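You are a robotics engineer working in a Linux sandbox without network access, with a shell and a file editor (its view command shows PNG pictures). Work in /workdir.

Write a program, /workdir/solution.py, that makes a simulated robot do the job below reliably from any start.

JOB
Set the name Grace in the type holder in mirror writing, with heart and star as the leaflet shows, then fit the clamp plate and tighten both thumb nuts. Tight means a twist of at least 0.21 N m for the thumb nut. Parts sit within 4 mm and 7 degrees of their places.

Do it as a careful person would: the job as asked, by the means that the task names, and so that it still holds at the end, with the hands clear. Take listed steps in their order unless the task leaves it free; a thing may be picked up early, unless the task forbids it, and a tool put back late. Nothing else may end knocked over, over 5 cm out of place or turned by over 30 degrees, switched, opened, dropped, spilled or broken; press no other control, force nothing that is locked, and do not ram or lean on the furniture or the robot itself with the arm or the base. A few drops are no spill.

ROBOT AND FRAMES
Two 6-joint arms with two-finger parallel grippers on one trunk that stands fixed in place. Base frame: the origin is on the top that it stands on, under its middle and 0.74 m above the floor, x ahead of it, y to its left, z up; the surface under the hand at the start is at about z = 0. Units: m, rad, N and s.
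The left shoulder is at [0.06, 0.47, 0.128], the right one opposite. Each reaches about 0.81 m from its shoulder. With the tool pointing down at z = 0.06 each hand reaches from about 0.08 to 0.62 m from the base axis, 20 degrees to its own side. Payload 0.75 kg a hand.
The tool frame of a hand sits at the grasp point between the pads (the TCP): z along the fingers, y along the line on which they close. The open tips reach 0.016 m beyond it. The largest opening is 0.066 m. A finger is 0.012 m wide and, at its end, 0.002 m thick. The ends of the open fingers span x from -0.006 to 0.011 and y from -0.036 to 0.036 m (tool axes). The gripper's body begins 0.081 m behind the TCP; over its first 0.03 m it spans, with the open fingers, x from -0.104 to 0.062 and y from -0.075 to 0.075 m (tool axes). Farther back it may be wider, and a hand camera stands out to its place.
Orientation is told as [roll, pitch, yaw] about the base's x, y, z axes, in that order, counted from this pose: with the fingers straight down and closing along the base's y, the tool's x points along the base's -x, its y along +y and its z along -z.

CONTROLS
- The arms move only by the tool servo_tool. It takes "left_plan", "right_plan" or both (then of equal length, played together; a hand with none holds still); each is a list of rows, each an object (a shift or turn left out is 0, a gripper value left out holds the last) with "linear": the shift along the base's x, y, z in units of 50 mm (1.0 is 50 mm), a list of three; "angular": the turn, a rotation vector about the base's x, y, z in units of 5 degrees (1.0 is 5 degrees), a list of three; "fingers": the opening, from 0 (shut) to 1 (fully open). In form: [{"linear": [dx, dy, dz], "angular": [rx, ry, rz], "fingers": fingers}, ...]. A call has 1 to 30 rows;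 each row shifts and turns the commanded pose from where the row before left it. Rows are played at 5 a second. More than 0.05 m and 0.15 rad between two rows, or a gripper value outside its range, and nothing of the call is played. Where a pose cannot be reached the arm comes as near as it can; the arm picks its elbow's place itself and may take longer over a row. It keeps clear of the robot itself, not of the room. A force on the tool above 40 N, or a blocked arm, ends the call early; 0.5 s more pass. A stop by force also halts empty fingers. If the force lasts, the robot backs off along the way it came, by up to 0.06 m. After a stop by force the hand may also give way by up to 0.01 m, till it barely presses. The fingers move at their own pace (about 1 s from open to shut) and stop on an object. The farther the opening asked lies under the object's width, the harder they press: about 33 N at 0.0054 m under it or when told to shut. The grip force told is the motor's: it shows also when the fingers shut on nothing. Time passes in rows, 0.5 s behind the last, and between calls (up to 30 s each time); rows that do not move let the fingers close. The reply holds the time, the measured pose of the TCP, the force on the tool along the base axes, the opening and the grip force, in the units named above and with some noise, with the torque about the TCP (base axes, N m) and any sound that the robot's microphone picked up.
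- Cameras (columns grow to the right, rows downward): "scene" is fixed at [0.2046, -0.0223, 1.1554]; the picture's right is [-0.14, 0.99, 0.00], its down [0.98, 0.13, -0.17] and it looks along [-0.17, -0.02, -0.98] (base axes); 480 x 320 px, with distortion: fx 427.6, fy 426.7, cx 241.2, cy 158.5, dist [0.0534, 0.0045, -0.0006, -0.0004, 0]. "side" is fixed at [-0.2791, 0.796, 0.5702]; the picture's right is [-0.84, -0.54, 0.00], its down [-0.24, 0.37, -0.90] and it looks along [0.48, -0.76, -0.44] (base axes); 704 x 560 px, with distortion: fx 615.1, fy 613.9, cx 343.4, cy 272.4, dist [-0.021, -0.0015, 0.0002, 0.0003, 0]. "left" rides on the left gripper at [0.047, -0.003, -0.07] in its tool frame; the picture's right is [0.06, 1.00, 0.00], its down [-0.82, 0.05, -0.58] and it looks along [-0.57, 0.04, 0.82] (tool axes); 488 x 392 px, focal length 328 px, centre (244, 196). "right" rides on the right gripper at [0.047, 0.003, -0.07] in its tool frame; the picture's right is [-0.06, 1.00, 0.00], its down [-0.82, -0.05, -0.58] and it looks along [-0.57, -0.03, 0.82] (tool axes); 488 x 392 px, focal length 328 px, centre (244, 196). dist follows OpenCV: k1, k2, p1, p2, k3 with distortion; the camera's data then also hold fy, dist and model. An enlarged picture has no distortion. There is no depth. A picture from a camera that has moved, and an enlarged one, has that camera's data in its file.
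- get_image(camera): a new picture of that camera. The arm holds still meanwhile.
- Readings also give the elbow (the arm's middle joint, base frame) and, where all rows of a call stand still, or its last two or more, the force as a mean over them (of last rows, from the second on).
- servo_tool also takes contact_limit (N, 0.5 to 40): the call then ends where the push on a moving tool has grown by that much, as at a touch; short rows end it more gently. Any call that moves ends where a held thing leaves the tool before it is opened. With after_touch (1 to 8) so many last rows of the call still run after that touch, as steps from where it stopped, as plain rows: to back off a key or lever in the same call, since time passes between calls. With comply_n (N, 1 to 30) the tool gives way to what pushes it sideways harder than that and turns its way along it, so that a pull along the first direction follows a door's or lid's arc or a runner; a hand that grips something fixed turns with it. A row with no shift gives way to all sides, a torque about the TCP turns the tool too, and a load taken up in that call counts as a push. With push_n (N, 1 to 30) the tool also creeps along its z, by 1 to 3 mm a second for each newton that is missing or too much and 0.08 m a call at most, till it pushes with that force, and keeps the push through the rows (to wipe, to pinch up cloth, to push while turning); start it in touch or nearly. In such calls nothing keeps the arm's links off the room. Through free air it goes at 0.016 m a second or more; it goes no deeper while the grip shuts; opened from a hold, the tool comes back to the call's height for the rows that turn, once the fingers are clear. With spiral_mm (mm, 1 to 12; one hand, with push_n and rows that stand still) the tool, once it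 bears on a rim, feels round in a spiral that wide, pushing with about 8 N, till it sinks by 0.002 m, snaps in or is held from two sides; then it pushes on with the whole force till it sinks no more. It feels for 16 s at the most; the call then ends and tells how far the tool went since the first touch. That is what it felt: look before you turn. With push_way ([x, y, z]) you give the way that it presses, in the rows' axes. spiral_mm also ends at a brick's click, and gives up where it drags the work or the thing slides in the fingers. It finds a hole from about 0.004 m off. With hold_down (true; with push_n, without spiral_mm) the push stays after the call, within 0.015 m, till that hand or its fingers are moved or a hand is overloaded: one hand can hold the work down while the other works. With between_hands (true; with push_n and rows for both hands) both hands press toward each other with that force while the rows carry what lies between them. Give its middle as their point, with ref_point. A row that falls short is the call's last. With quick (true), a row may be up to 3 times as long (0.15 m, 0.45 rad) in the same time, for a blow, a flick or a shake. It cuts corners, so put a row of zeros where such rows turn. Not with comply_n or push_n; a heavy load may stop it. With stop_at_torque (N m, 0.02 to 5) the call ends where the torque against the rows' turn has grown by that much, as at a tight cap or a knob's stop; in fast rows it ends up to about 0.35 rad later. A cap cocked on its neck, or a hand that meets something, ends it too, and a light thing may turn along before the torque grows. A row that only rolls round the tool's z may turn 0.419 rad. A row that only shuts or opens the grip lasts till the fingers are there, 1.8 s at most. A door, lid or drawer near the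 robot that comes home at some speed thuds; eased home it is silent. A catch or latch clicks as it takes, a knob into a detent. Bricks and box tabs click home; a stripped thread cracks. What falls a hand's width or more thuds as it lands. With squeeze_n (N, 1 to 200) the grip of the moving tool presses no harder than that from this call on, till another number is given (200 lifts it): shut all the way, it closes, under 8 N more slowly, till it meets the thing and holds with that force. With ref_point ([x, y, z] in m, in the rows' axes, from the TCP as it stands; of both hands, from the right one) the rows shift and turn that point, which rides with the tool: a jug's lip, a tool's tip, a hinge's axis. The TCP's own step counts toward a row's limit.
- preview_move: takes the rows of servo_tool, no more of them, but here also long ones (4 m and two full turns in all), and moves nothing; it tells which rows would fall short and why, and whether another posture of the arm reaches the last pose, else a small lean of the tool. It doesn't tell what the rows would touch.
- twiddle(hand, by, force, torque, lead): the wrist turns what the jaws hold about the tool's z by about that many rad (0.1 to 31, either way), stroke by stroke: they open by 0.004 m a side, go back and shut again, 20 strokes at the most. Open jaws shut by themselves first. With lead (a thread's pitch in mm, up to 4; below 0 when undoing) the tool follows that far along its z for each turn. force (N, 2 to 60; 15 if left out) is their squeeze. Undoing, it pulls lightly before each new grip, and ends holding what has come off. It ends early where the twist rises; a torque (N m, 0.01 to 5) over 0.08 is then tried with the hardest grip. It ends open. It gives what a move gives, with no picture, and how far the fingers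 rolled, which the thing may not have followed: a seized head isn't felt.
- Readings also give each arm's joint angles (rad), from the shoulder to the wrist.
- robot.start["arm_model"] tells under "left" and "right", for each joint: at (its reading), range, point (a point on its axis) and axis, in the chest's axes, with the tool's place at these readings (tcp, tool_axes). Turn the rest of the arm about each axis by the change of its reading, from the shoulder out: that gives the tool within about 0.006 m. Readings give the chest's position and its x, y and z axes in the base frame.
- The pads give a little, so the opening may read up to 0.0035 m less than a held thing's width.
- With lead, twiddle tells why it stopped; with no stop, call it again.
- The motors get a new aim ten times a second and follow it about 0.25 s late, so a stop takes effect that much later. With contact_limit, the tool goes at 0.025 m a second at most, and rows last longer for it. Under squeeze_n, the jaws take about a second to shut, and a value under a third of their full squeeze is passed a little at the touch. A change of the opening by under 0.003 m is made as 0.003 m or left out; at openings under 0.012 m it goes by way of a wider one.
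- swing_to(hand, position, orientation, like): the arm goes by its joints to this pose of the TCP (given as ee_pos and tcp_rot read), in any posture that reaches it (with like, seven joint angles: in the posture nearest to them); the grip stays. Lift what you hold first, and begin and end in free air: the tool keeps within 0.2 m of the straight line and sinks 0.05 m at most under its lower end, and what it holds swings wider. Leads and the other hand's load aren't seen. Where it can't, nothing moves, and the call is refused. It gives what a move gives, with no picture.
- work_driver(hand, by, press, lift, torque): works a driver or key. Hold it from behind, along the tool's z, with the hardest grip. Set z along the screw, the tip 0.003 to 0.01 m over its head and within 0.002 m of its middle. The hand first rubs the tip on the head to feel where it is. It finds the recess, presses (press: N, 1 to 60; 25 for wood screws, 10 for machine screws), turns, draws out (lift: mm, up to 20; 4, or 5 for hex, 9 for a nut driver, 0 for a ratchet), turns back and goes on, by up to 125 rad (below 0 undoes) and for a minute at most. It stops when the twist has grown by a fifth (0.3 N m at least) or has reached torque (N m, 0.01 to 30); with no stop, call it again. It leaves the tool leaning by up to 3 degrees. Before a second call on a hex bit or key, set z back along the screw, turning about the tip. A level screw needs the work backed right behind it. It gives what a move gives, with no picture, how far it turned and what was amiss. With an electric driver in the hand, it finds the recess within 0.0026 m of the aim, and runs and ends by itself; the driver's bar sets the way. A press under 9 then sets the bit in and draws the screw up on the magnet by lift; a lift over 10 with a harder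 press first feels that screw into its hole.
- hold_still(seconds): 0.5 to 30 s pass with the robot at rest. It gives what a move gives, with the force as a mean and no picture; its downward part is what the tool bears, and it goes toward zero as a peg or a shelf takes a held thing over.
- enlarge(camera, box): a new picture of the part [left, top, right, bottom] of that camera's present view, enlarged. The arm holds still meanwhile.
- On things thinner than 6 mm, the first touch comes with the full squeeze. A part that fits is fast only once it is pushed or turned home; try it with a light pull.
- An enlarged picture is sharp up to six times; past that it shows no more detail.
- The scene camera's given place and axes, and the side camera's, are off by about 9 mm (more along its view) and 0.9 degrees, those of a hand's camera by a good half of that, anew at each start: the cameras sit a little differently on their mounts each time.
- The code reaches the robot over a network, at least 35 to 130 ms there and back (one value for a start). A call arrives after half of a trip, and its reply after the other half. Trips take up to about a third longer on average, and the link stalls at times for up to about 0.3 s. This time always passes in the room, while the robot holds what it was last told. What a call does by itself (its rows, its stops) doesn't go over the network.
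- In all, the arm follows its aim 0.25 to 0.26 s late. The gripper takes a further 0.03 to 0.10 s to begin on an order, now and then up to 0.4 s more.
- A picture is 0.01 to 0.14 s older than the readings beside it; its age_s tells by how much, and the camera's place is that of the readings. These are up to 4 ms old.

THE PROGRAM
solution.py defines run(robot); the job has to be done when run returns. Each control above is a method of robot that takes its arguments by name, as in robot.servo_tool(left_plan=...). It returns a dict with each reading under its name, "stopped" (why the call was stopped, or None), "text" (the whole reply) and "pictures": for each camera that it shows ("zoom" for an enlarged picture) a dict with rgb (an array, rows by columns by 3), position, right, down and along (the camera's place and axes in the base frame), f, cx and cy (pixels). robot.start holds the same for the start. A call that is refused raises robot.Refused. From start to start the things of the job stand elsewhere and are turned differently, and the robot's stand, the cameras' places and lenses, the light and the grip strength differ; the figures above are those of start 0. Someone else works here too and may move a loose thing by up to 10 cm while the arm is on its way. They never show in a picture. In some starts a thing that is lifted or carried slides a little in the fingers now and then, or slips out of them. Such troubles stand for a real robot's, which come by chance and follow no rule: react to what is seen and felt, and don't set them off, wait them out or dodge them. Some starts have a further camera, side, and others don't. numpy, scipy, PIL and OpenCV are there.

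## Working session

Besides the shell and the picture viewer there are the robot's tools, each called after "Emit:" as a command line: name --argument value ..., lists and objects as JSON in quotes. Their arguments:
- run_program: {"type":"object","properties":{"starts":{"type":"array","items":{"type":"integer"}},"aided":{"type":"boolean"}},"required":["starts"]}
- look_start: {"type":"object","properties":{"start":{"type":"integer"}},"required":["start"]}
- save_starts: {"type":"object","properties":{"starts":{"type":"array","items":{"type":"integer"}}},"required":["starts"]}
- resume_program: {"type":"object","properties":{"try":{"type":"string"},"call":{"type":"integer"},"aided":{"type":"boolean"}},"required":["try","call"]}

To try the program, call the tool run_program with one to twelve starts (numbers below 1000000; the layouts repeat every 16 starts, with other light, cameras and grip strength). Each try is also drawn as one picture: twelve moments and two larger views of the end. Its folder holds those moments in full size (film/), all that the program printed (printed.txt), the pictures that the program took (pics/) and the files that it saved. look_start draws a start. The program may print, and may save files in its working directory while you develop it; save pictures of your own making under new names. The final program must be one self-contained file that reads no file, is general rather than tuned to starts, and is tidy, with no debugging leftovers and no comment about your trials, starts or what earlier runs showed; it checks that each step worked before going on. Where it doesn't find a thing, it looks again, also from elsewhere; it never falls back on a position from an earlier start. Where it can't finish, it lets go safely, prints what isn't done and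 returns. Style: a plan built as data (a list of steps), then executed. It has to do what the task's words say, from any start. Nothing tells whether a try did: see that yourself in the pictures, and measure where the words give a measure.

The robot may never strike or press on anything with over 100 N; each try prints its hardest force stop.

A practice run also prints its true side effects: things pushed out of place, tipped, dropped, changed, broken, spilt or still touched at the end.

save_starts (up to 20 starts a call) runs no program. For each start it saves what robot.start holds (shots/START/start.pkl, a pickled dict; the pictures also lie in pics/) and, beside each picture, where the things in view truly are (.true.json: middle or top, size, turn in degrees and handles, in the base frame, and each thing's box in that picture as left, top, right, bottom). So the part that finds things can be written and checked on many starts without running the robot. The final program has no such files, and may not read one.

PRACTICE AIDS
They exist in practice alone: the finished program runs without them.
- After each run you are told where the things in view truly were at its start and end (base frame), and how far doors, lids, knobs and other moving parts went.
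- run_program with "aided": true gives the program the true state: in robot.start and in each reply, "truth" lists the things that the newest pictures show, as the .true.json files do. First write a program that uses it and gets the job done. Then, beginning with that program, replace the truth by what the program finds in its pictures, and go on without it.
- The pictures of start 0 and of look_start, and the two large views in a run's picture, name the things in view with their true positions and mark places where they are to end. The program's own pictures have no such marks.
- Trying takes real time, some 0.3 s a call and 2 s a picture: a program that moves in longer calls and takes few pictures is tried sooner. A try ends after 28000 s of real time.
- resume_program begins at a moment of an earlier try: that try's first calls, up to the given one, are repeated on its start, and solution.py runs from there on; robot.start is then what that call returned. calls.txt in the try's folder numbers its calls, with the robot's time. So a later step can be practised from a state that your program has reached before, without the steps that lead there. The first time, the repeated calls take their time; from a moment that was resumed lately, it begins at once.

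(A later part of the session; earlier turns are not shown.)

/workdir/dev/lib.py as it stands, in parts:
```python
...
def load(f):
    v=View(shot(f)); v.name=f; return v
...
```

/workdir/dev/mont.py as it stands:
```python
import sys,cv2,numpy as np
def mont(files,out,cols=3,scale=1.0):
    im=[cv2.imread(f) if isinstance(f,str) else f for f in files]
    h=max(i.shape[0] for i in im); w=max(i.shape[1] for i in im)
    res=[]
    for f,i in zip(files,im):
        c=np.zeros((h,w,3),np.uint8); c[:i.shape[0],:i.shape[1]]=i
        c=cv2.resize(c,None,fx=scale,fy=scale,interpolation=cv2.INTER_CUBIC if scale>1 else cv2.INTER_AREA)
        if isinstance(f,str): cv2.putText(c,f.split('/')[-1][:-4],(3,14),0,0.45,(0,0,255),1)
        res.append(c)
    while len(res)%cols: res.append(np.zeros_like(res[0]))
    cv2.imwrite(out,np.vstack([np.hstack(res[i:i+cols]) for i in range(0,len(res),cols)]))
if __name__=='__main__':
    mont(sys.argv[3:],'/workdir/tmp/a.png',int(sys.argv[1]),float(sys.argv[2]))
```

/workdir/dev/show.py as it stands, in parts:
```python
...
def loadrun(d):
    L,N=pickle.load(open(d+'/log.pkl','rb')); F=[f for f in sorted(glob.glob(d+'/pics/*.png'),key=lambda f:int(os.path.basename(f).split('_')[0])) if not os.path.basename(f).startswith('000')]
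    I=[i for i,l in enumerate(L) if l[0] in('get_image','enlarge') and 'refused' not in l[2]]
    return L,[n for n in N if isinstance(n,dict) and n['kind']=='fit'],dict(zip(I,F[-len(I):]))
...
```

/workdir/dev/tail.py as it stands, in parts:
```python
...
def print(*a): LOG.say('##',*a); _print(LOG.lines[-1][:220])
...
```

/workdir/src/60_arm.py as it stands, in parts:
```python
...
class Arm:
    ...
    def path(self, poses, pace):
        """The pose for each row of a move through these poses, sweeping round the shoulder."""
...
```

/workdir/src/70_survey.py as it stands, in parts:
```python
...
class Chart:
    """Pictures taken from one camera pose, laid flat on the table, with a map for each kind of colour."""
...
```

```bash
cd /workdir && cat dev/s9.py dev/s5.py dev/tail.py dev/lib.py dev/sub.py; ls dev runs
```

```text
# python3 dev/s9.py RUN:call ...: chart and colour kinds
from lib import *
from show import loadrun
COL=dict(table=(200,200,200),wood=(60,120,170),red=(0,0,255),teal=(160,160,0),blue=(255,0,0),brass=(0,220,255),black=(90,0,90))
def chart(a):
    r,c=a.split(':'); d=glob.glob('runs/'+r+'*')[0]; L,N,P=loadrun(d); I=[i for i in P if L[i][0]=='enlarge']
    g=next(g for g in np.split(I,np.flatnonzero(np.diff(I)>1)+1) if g[-1]>=int(c)); V=[load(P[i]) for i in g]; return Chart(V,V[0].told)
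if __name__=='__main__':
  ims=[]
  for a in sys.argv[1:]:
    ch=chart(a); k=np.zeros((420,280,3),np.uint8)
    for n,c in COL.items(): k[ch.kinds[n]>0]=c
    rot=lambda im:cv2.resize(np.ascontiguousarray(np.rot90(im)[:,::-1][:,:]),(750,500),interpolation=cv2.INTER_AREA)
    ims+=[rot(np.clip(ch.image[...,::-1],0,255).astype(np.uint8)),rot(k)]
  mont(ims,'tmp/a.png',2,1)
# patches, nuts and yard on stored mosaics
from lib import *
from show import loadrun
for d in sorted(sum([glob.glob('runs/'+a+'*') for a in sys.argv[1:]],[])):
    L,N,P=loadrun(d); I=[i for i in P if L[i][0]=='enlarge' and L[i][1]['camera']=='scene']
    for g in np.split(I,np.flatnonzero(np.diff(I)>1)+1)[:2]:
        V=[load(P[i]) for i in g]; ch=Chart(V,V[0].told)
        def sc(k):
            b=np.prod([ch.share(*a,0) for a in SKETCHES[k]],0); o=[]
            for _ in range(4): _,v,_,c=cv2.minMaxLoc(b); o.append('%.2f@%d,%d'%(v,*(ch.place_of(c)[:2]*100))); cv2.circle(b,c,8,0,-1)
            return ' '.join(o)
        y,r=ch.free_spot([np.array([.06,.47,0])],.15); s,q=ch.free_spot([np.array([.06,k,0]) for k in(.47,-.47)],.055)
        print(d[5:],g[0],'B',sc('fallen type')[:24],'| N',sc('nut')[:36],'| FN',sc('fallen nut'),'| yard',y[:2,3],round(r,2),'spot',s[:2,3],round(q,3))


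# ---- dev only
import pickle as _pickle, time as _time, traceback as _tb, base64 as _b64, zlib as _z
np.set_printoptions(precision=2, suppress=True, linewidth=200)
def mmdeg(v): return np.r_[v[:3]*1e3, np.degrees(v[3:])]
class _Log:
    def __init__(s, robot):
        s.r=robot; s.log=[('start',{},s.strip(robot.start))]; s.start=robot.start; s.Refused=robot.Refused; s.notes=[]; s.last=robot.start; s.lines=[]; s.base=globals().get('BASE',0)
    def strip(s, r):
        d=dict(r); d['pictures']={c:{k:v for k,v in p.items() if k!='rgb'} for c,p in r.get('pictures',{}).items()}; return d
    def __getattr__(s, name):
        def f(**k):
            try: r=getattr(s.r,name)(**k)
            except s.Refused as e:
                s.log.append((name,k,{'refused':str(e)})); s.say('REFUSED',name,e); raise
            s.log.append((name,k,s.strip(r)))
            if 'time' in r: s.last=r
            if r.get('stopped') or name=='swing_to' or (name!='preview_move' and 'out of reach' in r.get('text','')) or 'sound' in r.get('text',''): s.say('  !',name,r.get('stopped'),[l for l in r['text'].split('\n') if 'sound' in l or 'rolled' in l])
            return r
        return f
    def say(s,*a): s.lines.append('%d t%.0f '%(len(s.log)-1,s.last.get('time',0))+' '.join(str(x) for x in a))
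    def save(s): _pickle.dump((s.log,s.notes),open('log.pkl','wb')); open('trace.txt','w').write('\n'.join(s.lines)+'\n')
_locate=locate
def locate(shape,view,guess,doubt,screens=()):
    t=_time.process_time(); f=_locate(shape,view,guess,doubt,screens)
    nm=lambda sh:next(k for k,v in {**TYPES,**{k:v for k,v in globals().items() if isinstance(v,Shape)},**{k:v for k,v in SHAPES.items() if ' on its ' in k}}.items() if v is sh)
    LOG.notes.append(dict(kind='fit',call=len(LOG.log)-1,shape=nm(shape),guess=guess,doubt=doubt,fit=tuple(f),screens=[(nm(a),b) for a,b in screens],clear=cv2.imencode('.png',view.clear)[1],cpu=_time.process_time()-t))
    return f
def _trace(cls,name,show):
    f=getattr(cls,name)
    def g(self,*a,**k):
        r=f(self,*a,**k); LOG.say(' ',name,*show(self,r,*a)); return r
    setattr(cls,name,g)
def _fits(): return ' '.join('%s%.2f'%(n['shape'][:2],n['fit'][1]) for n in LOG.notes if n['kind']=='fit' and n['call']==len(LOG.log)-1)
_trace(Hands,'go',lambda s,r,arm,anchor,goal,marks:(arm.side[0],anchor,(goal[:3,3]*1e3).round(1),'miss',mmdeg(r).round(1),'F',LOG.last.get(arm.side+'_ft_force'),_fits()))
_trace(Hands,'pick',lambda s,r,arm,name,*a:(arm.side,name,r,mmdeg(untwist(DOWN@arm.hold)).round(1),arm.opening))
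_trace(Hands,'put_down',lambda s,r,arm,*a:(arm.side,*a[:1],LOG.last[arm.side+'_ft_force']))
def _best():
    N=[n for n in LOG.notes if n['kind']=='fit' and n['call']==len(LOG.log)-1]; b={}
    for x,y in zip(N[::2],N[1::2]): b[x['shape'][-4:]]=max(b.get(x['shape'][-4:],(0,)),(round((x['fit'][1]+y['fit'][1])/2,2),round(x['fit'][1],2),round(y['fit'][1],2)))
    return b
_trace(Hands,'inspect',lambda s,r,name:(r,mmdeg(untwist(s.world.poses[r])).round(),_best()))
_trace(Hands,'take_in',lambda s,r,chart,sight:(sorted(s.known),'unsure',s.unsure,'room %.3f'%s.room,[s.world.poses[k][:2,3].round(2) for k in('spot','yard') if k in s.world.poses],' '.join('%s%.2f'%(r[1][:2],r[0]+.7) for r in sorted(getattr(chart,'readings',[]),key=lambda r:-r[0])[:11])))
_trace(Hands,'drag',lambda s,r,arm,name:(name,s.chart.way_out(s.world.poses[name]),[l[2].get(arm.side+'_ft_force') for l in LOG.log[-4:]]))
_trace(Job,'stroke',lambda s,r,name,*a:(name,r,mmdeg(untwist(s.in_holder(name))).round(1),_fits(),'tool',mmdeg(s.world.errors[s.world.slots['right','tool']]).round(2),'sag',(s.right.sag*1e3).round()))
_trace(Job,'hover',lambda s,r,*a:(_fits(),'rowX',np.array([s.in_holder(n)[0,3]*1e3 for n in s.placed if n in ROW]).round(1)))
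_enter=Job.enter
def _e(s,entry,*a): LOG.say('  enter',(entry[:3,3]*1e3).round(1)); return _enter(s,entry,*a)
Job.enter=_e
_trace(Job,'check',lambda s,r,name,goal,*a:(name,mmdeg(gap(goal,s.in_holder(name))).round(1),_fits()))
_trace(Arm,'roll',lambda s,r,a:(round(a/DEG),'T',round(s.torque,2),'F',LOG.last['right_ft_force'],'pos',(s.reading[:3,3]*1e3).round(1),np.degrees(s.reading[:2,2]).round(1),s.opening))
_print=print
def print(*a): LOG.say('##',*a); _print(LOG.lines[-1][:220])
def _state(job): return dict(world=job.world.__dict__,arms=[{k:v for k,v in a.__dict__.items() if k not in('robot','world')} for a in job.arms],job={k:v for k,v in job.__dict__.items() if k not in('robot','world','arms','left','right','chart')})
_attempt=attempt
def attempt(job,words,action,name):
    LOG.say('STEP',words); LOG.notes.append(dict(kind='state',call=len(LOG.log)-1+LOG.base,step=words,state=_pickle.dumps(_state(job))))
    r=_attempt(job,words,action,name); LOG.save(); return r
if 'STATE' in globals():
    def _init(job,robot):
        S=_pickle.loads(_z.decompress(_b64.b64decode(STATE))); job.robot=robot; job.world=Map(); job.world.__dict__.update(S['world']); job.unsure=set(); job.barren=[]; job.__dict__.update(S['job'])
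        job.arms=job.left,job.right=[Arm.__new__(Arm) for _ in range(2)]
        for a,d in zip(job.arms,S['arms']): a.__dict__.update(d,robot=robot,world=job.world)
        if 'LOST' in globals():
            for a in job.arms:
                a.note(robot.start); a.aim=a.angles; a.command=a.chain(a.angles+a.sag)[0]; a.adrift=True
            a=getattr(job,LOST[0]); a.load=LOST[1]; a.hold=invert(HALF_TURN@grasp_of(LOST[1])); a.settle(); a.grip(0); job.recover()
    Job.__init__=_init; PLAN=PLAN[([p[0] for p in PLAN]+['clear the hands']).index(STEP):]
if 'UNTIL' in globals(): PLAN=PLAN[:[p[0] for p in PLAN].index(UNTIL)+1]
_run=run
def run(robot):
    global LOG
    LOG=_Log(robot)
    try: _run(LOG)
    except Exception: _print(_tb.format_exc())
    finally:
        LOG.save(); _print('calls',len(LOG.log),'time',LOG.last['time'],'cpu',round(_time.process_time(),1))
import sys,os,glob,json,pickle,time
sys.path.insert(0,'/workdir/dev')
for _f in sorted(glob.glob('/workdir/src/*.py')): exec(compile(open(_f).read(),_f,'exec'))
from mont import mont
np.set_printoptions(precision=2,suppress=True,linewidth=200)
def shot(f):
    j=json.load(open(f[:-4]+'.json')); j['rgb']=np.ascontiguousarray(cv2.imread(f)[:,:,::-1]); return j
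def load(f):
    v=View(shot(f)); v.name=f; return v
def draw(v,items,scale=1,text='',screens=()):
    im=cv2.resize(np.ascontiguousarray(v.rgb[:,:,::-1]),None,fx=scale,fy=scale,interpolation=cv2.INTER_CUBIC)
    for k,(sh,pose) in enumerate(items):
        _,px,n=v.trace(sh,pose,screens)
        for u in px: cv2.circle(im,tuple(np.round(((u+.5)*scale-.5)*16).astype(int)),11,[(0,0,255),(0,255,0),(255,0,255),(255,255,0)][k%4],-1,cv2.LINE_AA,4)
    cv2.putText(im,text,(3,im.shape[0]-6),0,.45,(0,255,255),1); return im
def mmdeg(v): return np.r_[v[:3]*1e3,np.degrees(v[3:])]
def sub(p,a,b):
    p='/workdir/'+p; s=open(p).read(); assert s.count(a)==1,(p,s.count(a),a); open(p,'w').write(s.replace(a,b))
dev:
a1.py
a2.py
a3.py
a4.py
a5.py
a6.py
a7.py
a8.py
a9.py
aid.py
at.py
base.py
c1.py
c2.py
c3.py
c4.py
e1.py
e10.py
e11.py
e12.py
e13.py
e14.py
e2.py
e3.py
e4.py
e5.py
e6.py
e7.py
e8.py
e9.py
ent.py
f1.py
f2.py
f3.py
fake.py
g1.py
g2.py
g3.py
g4.py
g5.py
g6.py
h1.py
h2.py
h3.py
hc.py
i1.py
j1.py
j2.py
k1.py
kin.py
lay.py
lib.py
mont.py
n1.py
n2.py
n3.py
old_job.txt
p1.py
pick.py
refit.py
resume.py
rig.py
s0.py
s1.py
s2.py
s3.py
s4.py
s5.py
s6.py
s7.py
s8.py
s9.py
show.py
sl.py
st.py
sub.py
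t1.py
t2.py
t3.py
t4.py
t9.py
tail.py
tr.sh
u1.py
vis0.py

runs:
002_start1
003_start1
004_start1
005_start14
006_start14
007_start14
007_start3
009_start14
010_start14
010_start3
011_start14
011_start3
012_start3
013_start14
014_start14
015_start14
016_start14
017_start14
018_start14
019_start14
020_start14
021_start14
022_start16
022_start19
022_start21
022_start25
023_start19
024_start2
025_start2
026_start48
027_start57
028_start57
029_start57
030_start64
030_start67
031_start67
032_start69
032_start74
032_start76
033_start79
033_start90
033_start92
034_start100
034_start102
034_start103
034_start104
034_start107
034_start109
034_start110
034_start97
035_start103
036_start103
037_start103
038_start79
039_start79
040_start110
041_start100
042_start112
042_start113
042_start114
042_start115
042_start116
042_start117
043_start118
043_start119
043_start120
043_start121
043_start122
043_start123
043_start124
043_start125
043_start126
043_start127
044_start128
044_start129
044_start130
044_start131
044_start132
044_start133
044_start134
044_start135
044_start136
044_start137
044_start138
044_start139
```

```bash
cd /workdir && grep -n -E "take_in|##|STEP" runs/044_start130/trace.txt | cut -c1-260 | head -40; cat dev/show.py
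```

```text
1:0 t0 STEP find the hand cameras' places
2:4 t12 STEP measure the holder
3:25 t12   take_in ['A', 'B', 'C', 'E', 'G', 'K', 'R', 'heart', 'holder', 'spot', 'star', 'yard'] unsure set() room 0.071 [array([ 0.16, -0.01]), array([0.41, 0.36])] A0.93 R0.91 K0.91 C0.90 st0.90 G0.90 he0.87 B0.86 E0.85 st0.55 he0.54
7:31 t36 STEP set the type star
31:93 t108 STEP set the type E
55:152 t175 STEP set the type C
78:209 t242 STEP set the type A
103:270 t309 STEP set the type R
127:329 t377 STEP set the type G
149:384 t441 STEP measure the gap that is left
152:388 t449 STEP set the type heart
177:449 t518 STEP measure the row
180:453 t525 STEP fit the clamp plate
181:476 t536   take_in ['A', 'B', 'C', 'E', 'G', 'K', 'R', 'heart', 'holder', 'spot', 'star', 'yard'] unsure set() room 0.057 [array([ 0.16, -0.01]), array([0.41, 0.36])] K0.88 he0.87 st0.87 he0.85 B0.84 he0.84 G0.83 st0.80 C0.79 G0.72 A0.71
182:499 t552   take_in ['A', 'B', 'C', 'E', 'G', 'K', 'R', 'heart', 'holder', 'spot', 'star', 'yard'] unsure set() room 0.057 [array([ 0.16, -0.01]), array([0.41, 0.36])] K0.88 he0.87 st0.87 he0.85 B0.84 he0.84 G0.83 st0.80 C0.79 G0.72 A0.71
183:512 t571   take_in ['A', 'B', 'C', 'E', 'G', 'K', 'R', 'heart', 'holder', 'spot', 'star', 'yard'] unsure set() room 0.057 [array([ 0.16, -0.01]), array([0.41, 0.36])] st0.63 he0.54 he0.48 he0.48 E0.47 he0.46 st0.45 he0.45 he0.45 he0.43 he0.39
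184:525 t584   take_in ['A', 'B', 'C', 'E', 'G', 'K', 'R', 'far nut', 'heart', 'holder', 'near nut', 'spot', 'star', 'yard'] unsure set() room 0.057 [array([ 0.16, -0.01]), array([0.41, 0.36])] st0.78 st0.74 he0.74 R0.70 G0.69 C0.66 st0.65 A0.63 A0.62 R0.61 G0
185:538 t598   take_in ['A', 'B', 'C', 'E', 'G', 'K', 'R', 'far nut', 'heart', 'holder', 'near nut', 'spot', 'star', 'yard'] unsure set() room 0.057 [array([ 0.16, -0.01]), array([0.41, 0.36])] he0.51 he0.50 he0.50 he0.47 A0.44 he0.44 he0.43 C0.43 he0.42 he0.4
186:551 t613   take_in ['A', 'B', 'C', 'E', 'G', 'K', 'R', 'far nut', 'heart', 'holder', 'near nut', 'spot', 'star', 'yard'] unsure set() room 0.057 [array([ 0.16, -0.01]), array([0.41, 0.36])] B0.77 st0.73 R0.63 C0.62 C0.59 A0.53 he0.52 st0.52 he0.47 he0.47 h
187:564 t626   take_in ['A', 'B', 'C', 'E', 'G', 'K', 'R', 'far nut', 'heart', 'holder', 'near nut', 'spot', 'star', 'yard'] unsure set() room 0.057 [array([ 0.16, -0.01]), array([0.41, 0.36])] st0.61 he0.55 K0.53 he0.52 he0.49 he0.48 he0.48 C0.47 he0.47 he0.4
188:564 t626 ## fit the clamp plate: cannot find plate
189:591 t648   take_in ['A', 'B', 'C', 'E', 'G', 'K', 'R', 'far nut', 'heart', 'holder', 'near nut', 'spot', 'star', 'yard'] unsure set() room 0.057 [array([ 0.16, -0.01]), array([0.41, 0.36])] K0.88 he0.87 st0.87 he0.85 he0.84 B0.84 st0.80 R0.79 C0.79 G0.72 A
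190:614 t664   take_in ['A', 'B', 'C', 'E', 'G', 'K', 'R', 'far nut', 'heart', 'holder', 'near nut', 'spot', 'star', 'yard'] unsure set() room 0.055 [array([ 0.17, -0.01]), array([0.41, 0.36])] K0.88 he0.87 st0.87 he0.85 B0.84 he0.84 st0.80 R0.79 C0.79 G0.72 A
191:627 t683   take_in ['A', 'B', 'C', 'E', 'G', 'K', 'R', 'far nut', 'heart', 'holder', 'near nut', 'spot', 'star', 'yard'] unsure set() room 0.055 [array([ 0.17, -0.01]), array([0.41, 0.36])] st0.62 he0.55 E0.49 he0.48 he0.47 he0.46 he0.45 he0.44 he0.43 he0.
192:640 t696   take_in ['A', 'B', 'C', 'E', 'G', 'K', 'R', 'far nut', 'heart', 'holder', 'near nut', 'spot', 'star', 'yard'] unsure set() room 0.055 [array([ 0.17, -0.01]), array([0.41, 0.36])] st0.80 he0.78 he0.75 st0.75 R0.72 C0.65 A0.63 R0.63 A0.61 A0.59 G0
193:653 t711   take_in ['A', 'B', 'C', 'E', 'G', 'K', 'R', 'far nut', 'heart', 'holder', 'near nut', 'spot', 'star', 'yard'] unsure set() room 0.055 [array([ 0.17, -0.01]), array([0.41, 0.36])] he0.51 he0.50 he0.49 he0.48 he0.47 he0.43 he0.43 he0.43 he0.42 C0.
194:666 t725   take_in ['A', 'B', 'C', 'E', 'G', 'K', 'R', 'far nut', 'heart', 'holder', 'near nut', 'spot', 'star', 'yard'] unsure set() room 0.055 [array([ 0.17, -0.01]), array([0.41, 0.36])] B0.76 st0.73 A0.65 G0.65 C0.63 C0.59 A0.53 he0.51 st0.47 he0.46 he
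195:679 t738   take_in ['A', 'B', 'C', 'E', 'G', 'K', 'R', 'far nut', 'heart', 'holder', 'near nut', 'spot', 'star', 'yard'] unsure set() room 0.055 [array([ 0.17, -0.01]), array([0.41, 0.36])] st0.62 he0.55 K0.53 he0.51 he0.50 he0.48 he0.48 he0.48 he0.48 A0.4
196:679 t738 ## fit the clamp plate: cannot find plate
197:706 t760   take_in ['A', 'B', 'C', 'E', 'G', 'K', 'R', 'far nut', 'heart', 'holder', 'near nut', 'spot', 'star', 'yard'] unsure set() room 0.057 [array([ 0.16, -0.01]), array([0.41, 0.36])] K0.89 he0.87 st0.87 he0.85 he0.84 B0.84 st0.80 R0.79 C0.79 G0.72 A
198:729 t776   take_in ['A', 'B', 'C', 'E', 'G', 'K', 'R', 'far nut', 'heart', 'holder', 'near nut', 'spot', 'star', 'yard'] unsure set() room 0.057 [array([ 0.16, -0.01]), array([0.41, 0.36])] K0.88 he0.87 st0.87 he0.85 B0.84 he0.84 st0.80 R0.80 C0.79 G0.72 A
199:742 t797   take_in ['A', 'B', 'C', 'E', 'G', 'K', 'R', 'far nut', 'heart', 'holder', 'near nut', 'spot', 'star', 'yard'] unsure set() room 0.057 [array([ 0.16, -0.01]), array([0.41, 0.36])] he0.63 he0.63 he0.54 E0.48 he0.47 E0.47 E0.46 A0.45 he0.44 he0.42 
200:755 t812   take_in ['A', 'B', 'C', 'E', 'G', 'K', 'R', 'far nut', 'heart', 'holder', 'near nut', 'spot', 'star', 'yard'] unsure set() room 0.057 [array([ 0.16, -0.01]), array([0.41, 0.36])] st0.79 he0.77 he0.74 st0.73 A0.71 R0.71 R0.62 E0.61 A0.61 A0.61 A0
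201:768 t826   take_in ['A', 'B', 'C', 'E', 'G', 'K', 'R', 'far nut', 'heart', 'holder', 'near nut', 'spot', 'star', 'yard'] unsure set() room 0.057 [array([ 0.16, -0.01]), array([0.41, 0.36])] he0.50 he0.50 he0.49 he0.49 he0.47 he0.45 he0.43 he0.43 A0.42 he0.
202:781 t841   take_in ['A', 'B', 'C', 'E', 'G', 'K', 'R', 'far nut', 'heart', 'holder', 'near nut', 'spot', 'star', 'yard'] unsure set() room 0.057 [array([ 0.16, -0.01]), array([0.41, 0.36])] B0.76 st0.74 A0.65 G0.65 C0.63 A0.59 C0.59 he0.51 st0.50 he0.47 he
203:794 t854   take_in ['A', 'B', 'C', 'E', 'G', 'K', 'R', 'far nut', 'heart', 'holder', 'near nut', 'spot', 'star', 'yard'] unsure set() room 0.057 [array([ 0.16, -0.01]), array([0.41, 0.36])] he0.55 K0.54 he0.53 he0.51 he0.49 he0.49 he0.49 he0.48 A0.47 A0.46
204:794 t854 ## fit the clamp plate: cannot find plate
205:821 t877   take_in ['A', 'B', 'C', 'E', 'G', 'K', 'R', 'far nut', 'heart', 'holder', 'near nut', 'spot', 'star', 'yard'] unsure set() room 0.057 [array([ 0.16, -0.01]), array([0.41, 0.36])] K0.91 he0.87 st0.87 he0.85 he0.84 B0.84 st0.80 R0.79 C0.79 G0.72 A
206:844 t893   take_in ['A', 'B', 'C', 'E', 'G', 'K', 'R', 'far nut', 'heart', 'holder', 'near nut', 'spot', 'star', 'yard'] unsure set() room 0.055 [array([ 0.17, -0.01]), array([0.41, 0.36])] K0.88 he0.87 he0.84 B0.84 he0.84 A0.80 st0.79 R0.79 st0.77 G0.72 A
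207:857 t912   take_in ['A', 'B', 'C', 'E', 'G', 'K', 'R', 'far nut', 'heart', 'holder', 'near nut', 'spot', 'star', 'yard'] unsure set() room 0.055 [array([ 0.17, -0.01]), array([0.41, 0.36])] he0.63 he0.53 he0.48 he0.47 he0.47 A0.47 E0.46 he0.44 he0.40 he0.4
# python3 dev/show.py RUN [first last [scale cols]] : list fits; overlay pictures
from lib import *
def getshape(n): return SHAPES[n] if n in SHAPES else globals()[n]
def loadrun(d):
    L,N=pickle.load(open(d+'/log.pkl','rb')); F=[f for f in sorted(glob.glob(d+'/pics/*.png'),key=lambda f:int(os.path.basename(f).split('_')[0])) if not os.path.basename(f).startswith('000')]
    I=[i for i,l in enumerate(L) if l[0] in('get_image','enlarge') and 'refused' not in l[2]]
    return L,[n for n in N if isinstance(n,dict) and n['kind']=='fit'],dict(zip(I,F[-len(I):]))
if __name__=='__main__':
    d=glob.glob('runs/'+sys.argv[1]+'*')[0]; L,N,P=loadrun(d); a,b=(int(sys.argv[2]),int(sys.argv[3])) if len(sys.argv)>3 else (0,9999)
    sc=float(sys.argv[4]) if len(sys.argv)>4 else 1; cols=int(sys.argv[5]) if len(sys.argv)>5 else 4; ims=[]
    for i in sorted(P):
        if not a<=i<=b: continue
        v=load(P[i]); ns=[n for n in N if n['call']==i]
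        if ns: v.clear=cv2.imdecode(ns[0]['clear'],0)
        im=cv2.resize(np.ascontiguousarray(v.rgb[:,:,::-1]),None,fx=sc,fy=sc,interpolation=cv2.INTER_CUBIC)
        for k,n in enumerate(ns):
            f=Fit(*n['fit']); print(i,n['shape'],round(f.share,2),f.count,mmdeg(untwist(invert(n['guess'])@f.pose)),'sig',mmdeg(np.sqrt(np.diag(n['doubt']))).round(1),round(n['cpu'],1))
            _,px,_=v.trace(getshape(n['shape']),f.pose,[(getshape(s),p) for s,p in n['screens']])
            for u in px: cv2.circle(im,tuple(np.round(((u+.5)*sc-.5)*16).astype(int)),10,[(0,0,255),(0,255,0),(255,0,255),(255,255,0)][k%4],-1,cv2.LINE_AA,4)
        cv2.putText(im,'%d '%i+' '.join('%s %.2f'%(n['shape'],n['fit'][1]) for n in ns[:5]),(3,im.shape[0]-6),0,.45,(0,255,255),1); ims.append(im)
    if ims: mont(ims[:16],'tmp/a.png',cols,1)
```

```bash
cd /workdir && cat > dev/mos.py <<'E'
# cache the charts' images of all stored mosaics: tmp/mos/RUN_call.pkl
from lib import *
from show import loadrun
os.makedirs('tmp/mos',exist_ok=True)
for d in sorted(sum([glob.glob('runs/'+a+'*') for a in sys.argv[1:]],[])):
    try: L,N,P=loadrun(d)
    except Exception as e: print(d,e); continue
    I=[i for i in P if L[i][0]=='enlarge']
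    if not I: continue
    for g in np.split(I,np.flatnonzero(np.diff(I)>1)+1):
        cam=L[g[0]][1]['camera']; f='tmp/mos/%s_%s_%04d.npz'%(d[5:],cam,g[0])
        if os.path.exists(f): continue
        V=[load(P[i]) for i in g]; ch=Chart(V,V[0].told)
        np.savez_compressed(f,image=ch.image.round().astype(np.uint8),camera=V[0].told); print(f,flush=True)
E
timeout 570 python3 dev/mos.py 033 034 042 043 044 | wc -l
```

```text
223
```

```bash
cd /workdir && cat > dev/s10.py <<'E'
from lib import *
F=sorted(glob.glob('shots/*/pics/*scene*.png')+glob.glob('runs/0[34]*/pics/000_scene.png'))
seen={}
for f in F:
    s=int(f.split('/')[1].split('start')[-1]); 
    if 'runs' in f and int(f.split('/')[1][:3]) in (31,35,36,37,38,39,40,41): continue
    im=cv2.imread(f)[60:260,90:390,::-1].reshape(-1,3).astype(float); l=im.mean(1)
    seen[s]=(np.median(im[l>=np.median(l)],0),(im.max(1)>=253).mean(),f)
for s in sorted(seen,key=lambda s:-seen[s][0].max()): print(s,seen[s][0],round(seen[s][1],2),end=' | ')
E
python3 dev/s10.py; ls shots/0 shots/0/pics; python3 dev/s9.py 044_start130:470 044_start130:520 044_start130:535
```

```text
130 [255. 255. 234.] 0.53 | 4 [238. 215. 179.] 0.0 | 103 [234. 222. 190.] 0.0 | 10 [234. 220. 190.] 0.03 | 119 [233. 228. 207.] 0.0 | 128 [232. 216. 191.] 0.13 | 64 [230. 209. 169.] 0.0 | 74 [226. 215. 177.] 0.0 | 79 [225. 205. 170.] 0.0 | 109 [223. 204. 169.] 0.01 | 15 [222. 195. 156.] 0.0 | 117 [221. 199. 165.] 0.0 | 29 [218. 196. 163.] 0.0 | 31 [218. 194. 157.] 0.0 | 114 [217. 206. 174.] 0.0 | 113 [216. 199. 169.] 0.0 | 3 [216. 202. 175.] 0.0 | 120 [215. 204. 180.] 0.0 | 7 [215. 210. 193.] 0.0 | 67 [214. 203. 168.] 0.0 | 107 [214. 190. 155.] 0.0 | 129 [213. 208. 178.] 0.0 | 1 [213. 201. 168.] 0.0 | 30 [209. 211. 180.] 0.0 | 23 [210. 199. 170.]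 0.0 | 90 [209. 187. 153.] 0.0 | 116 [206. 195. 167.] 0.0 | 136 [206. 192. 160.] 0.0 | 0 [206. 191. 158.] 0.0 | 11 [205. 206. 186.] 0.0 | 12 [206. 191. 162.] 0.0 | 26 [204. 201. 172.] 0.0 | 16 [203. 186. 160.] 0.0 | 121 [202. 191. 162.] 0.0 | 76 [201. 188. 160.] 0.0 | 100 [200. 187. 152.] 0.0 | 139 [199. 188. 162.] 0.0 | 20 [199. 185. 157.] 0.0 | 17 [197. 191. 172.] 0.0 | 28 [196. 197. 176.] 0.0 | 9 [197. 188. 170.] 0.0 | 21 [195. 186. 156.] 0.0 | 131 [193. 178. 151.] 0.0 | 27 [193. 178. 151.] 0.0 | 97 [192. 184. 162.] 0.0 | 25 [192. 177. 151.] 0.0 | 33 [190. 184. 158.] 0.0 | 14 [189. 182. 158.] 0.0 | 2 [186. 176. 150.] 0.0 | 127 [185. 173. 154.] 0.0 | 132 [184. 185. 165.] 0.0 | 133 [185. 185. 166.] 0.0 | 34 [185. 177. 148.] 0.0 | 5 [185. 164. 131.] 0.0 | 8 [185. 174. 142.] 0.0 | 126 [184. 179. 155.] 0.0 | 6 [184. 174. 147.] 0.0 | 104 [183. 169. 144.] 0.0 | 115 [182. 180. 157.] 0.0 | 18 [182. 166. 131.] 0.0 | 125 [181. 168. 143.] 0.0 | 13 [179. 168. 140.] 0.0 | 138 [178. 172. 146.] 0.0 | 69 [177. 173. 147.] 0.0 | 123 [177. 172. 155.] 0.0 | 122 [176. 171. 146.] 0.0 | 22 [172. 166. 140.] 0.0 | 35 [170. 166. 136.] 0.0 | 118 [169. 166. 144.] 0.0 | 92 [167. 161. 140.] 0.0 | 110 [166. 161. 146.] 0.0 | 135 [166. 160. 137.] 0.0 | 24 [166. 161. 134.] 0.0 | 112 [165. 159. 142.] 0.0 | 134 [165. 162. 141.] 0.0 | 124 [163. 162. 146.] 0.0 | 102 [158. 148. 127.] 0.0 | 32 [157. 158. 144.] 0.0 | 19 [156. 155. 139.] 0.0 | 137 [135. 129. 116.] 0.0 | shots/0:
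pics
start.pkl

shots/0/pics:
000_left.json
000_left.png
000_left.true.json
000_right.json
000_right.png
000_right.true.json
000_scene.json
000_scene.png
000_scene.true.json
000_side.json
000_side.png
000_side.true.json
```

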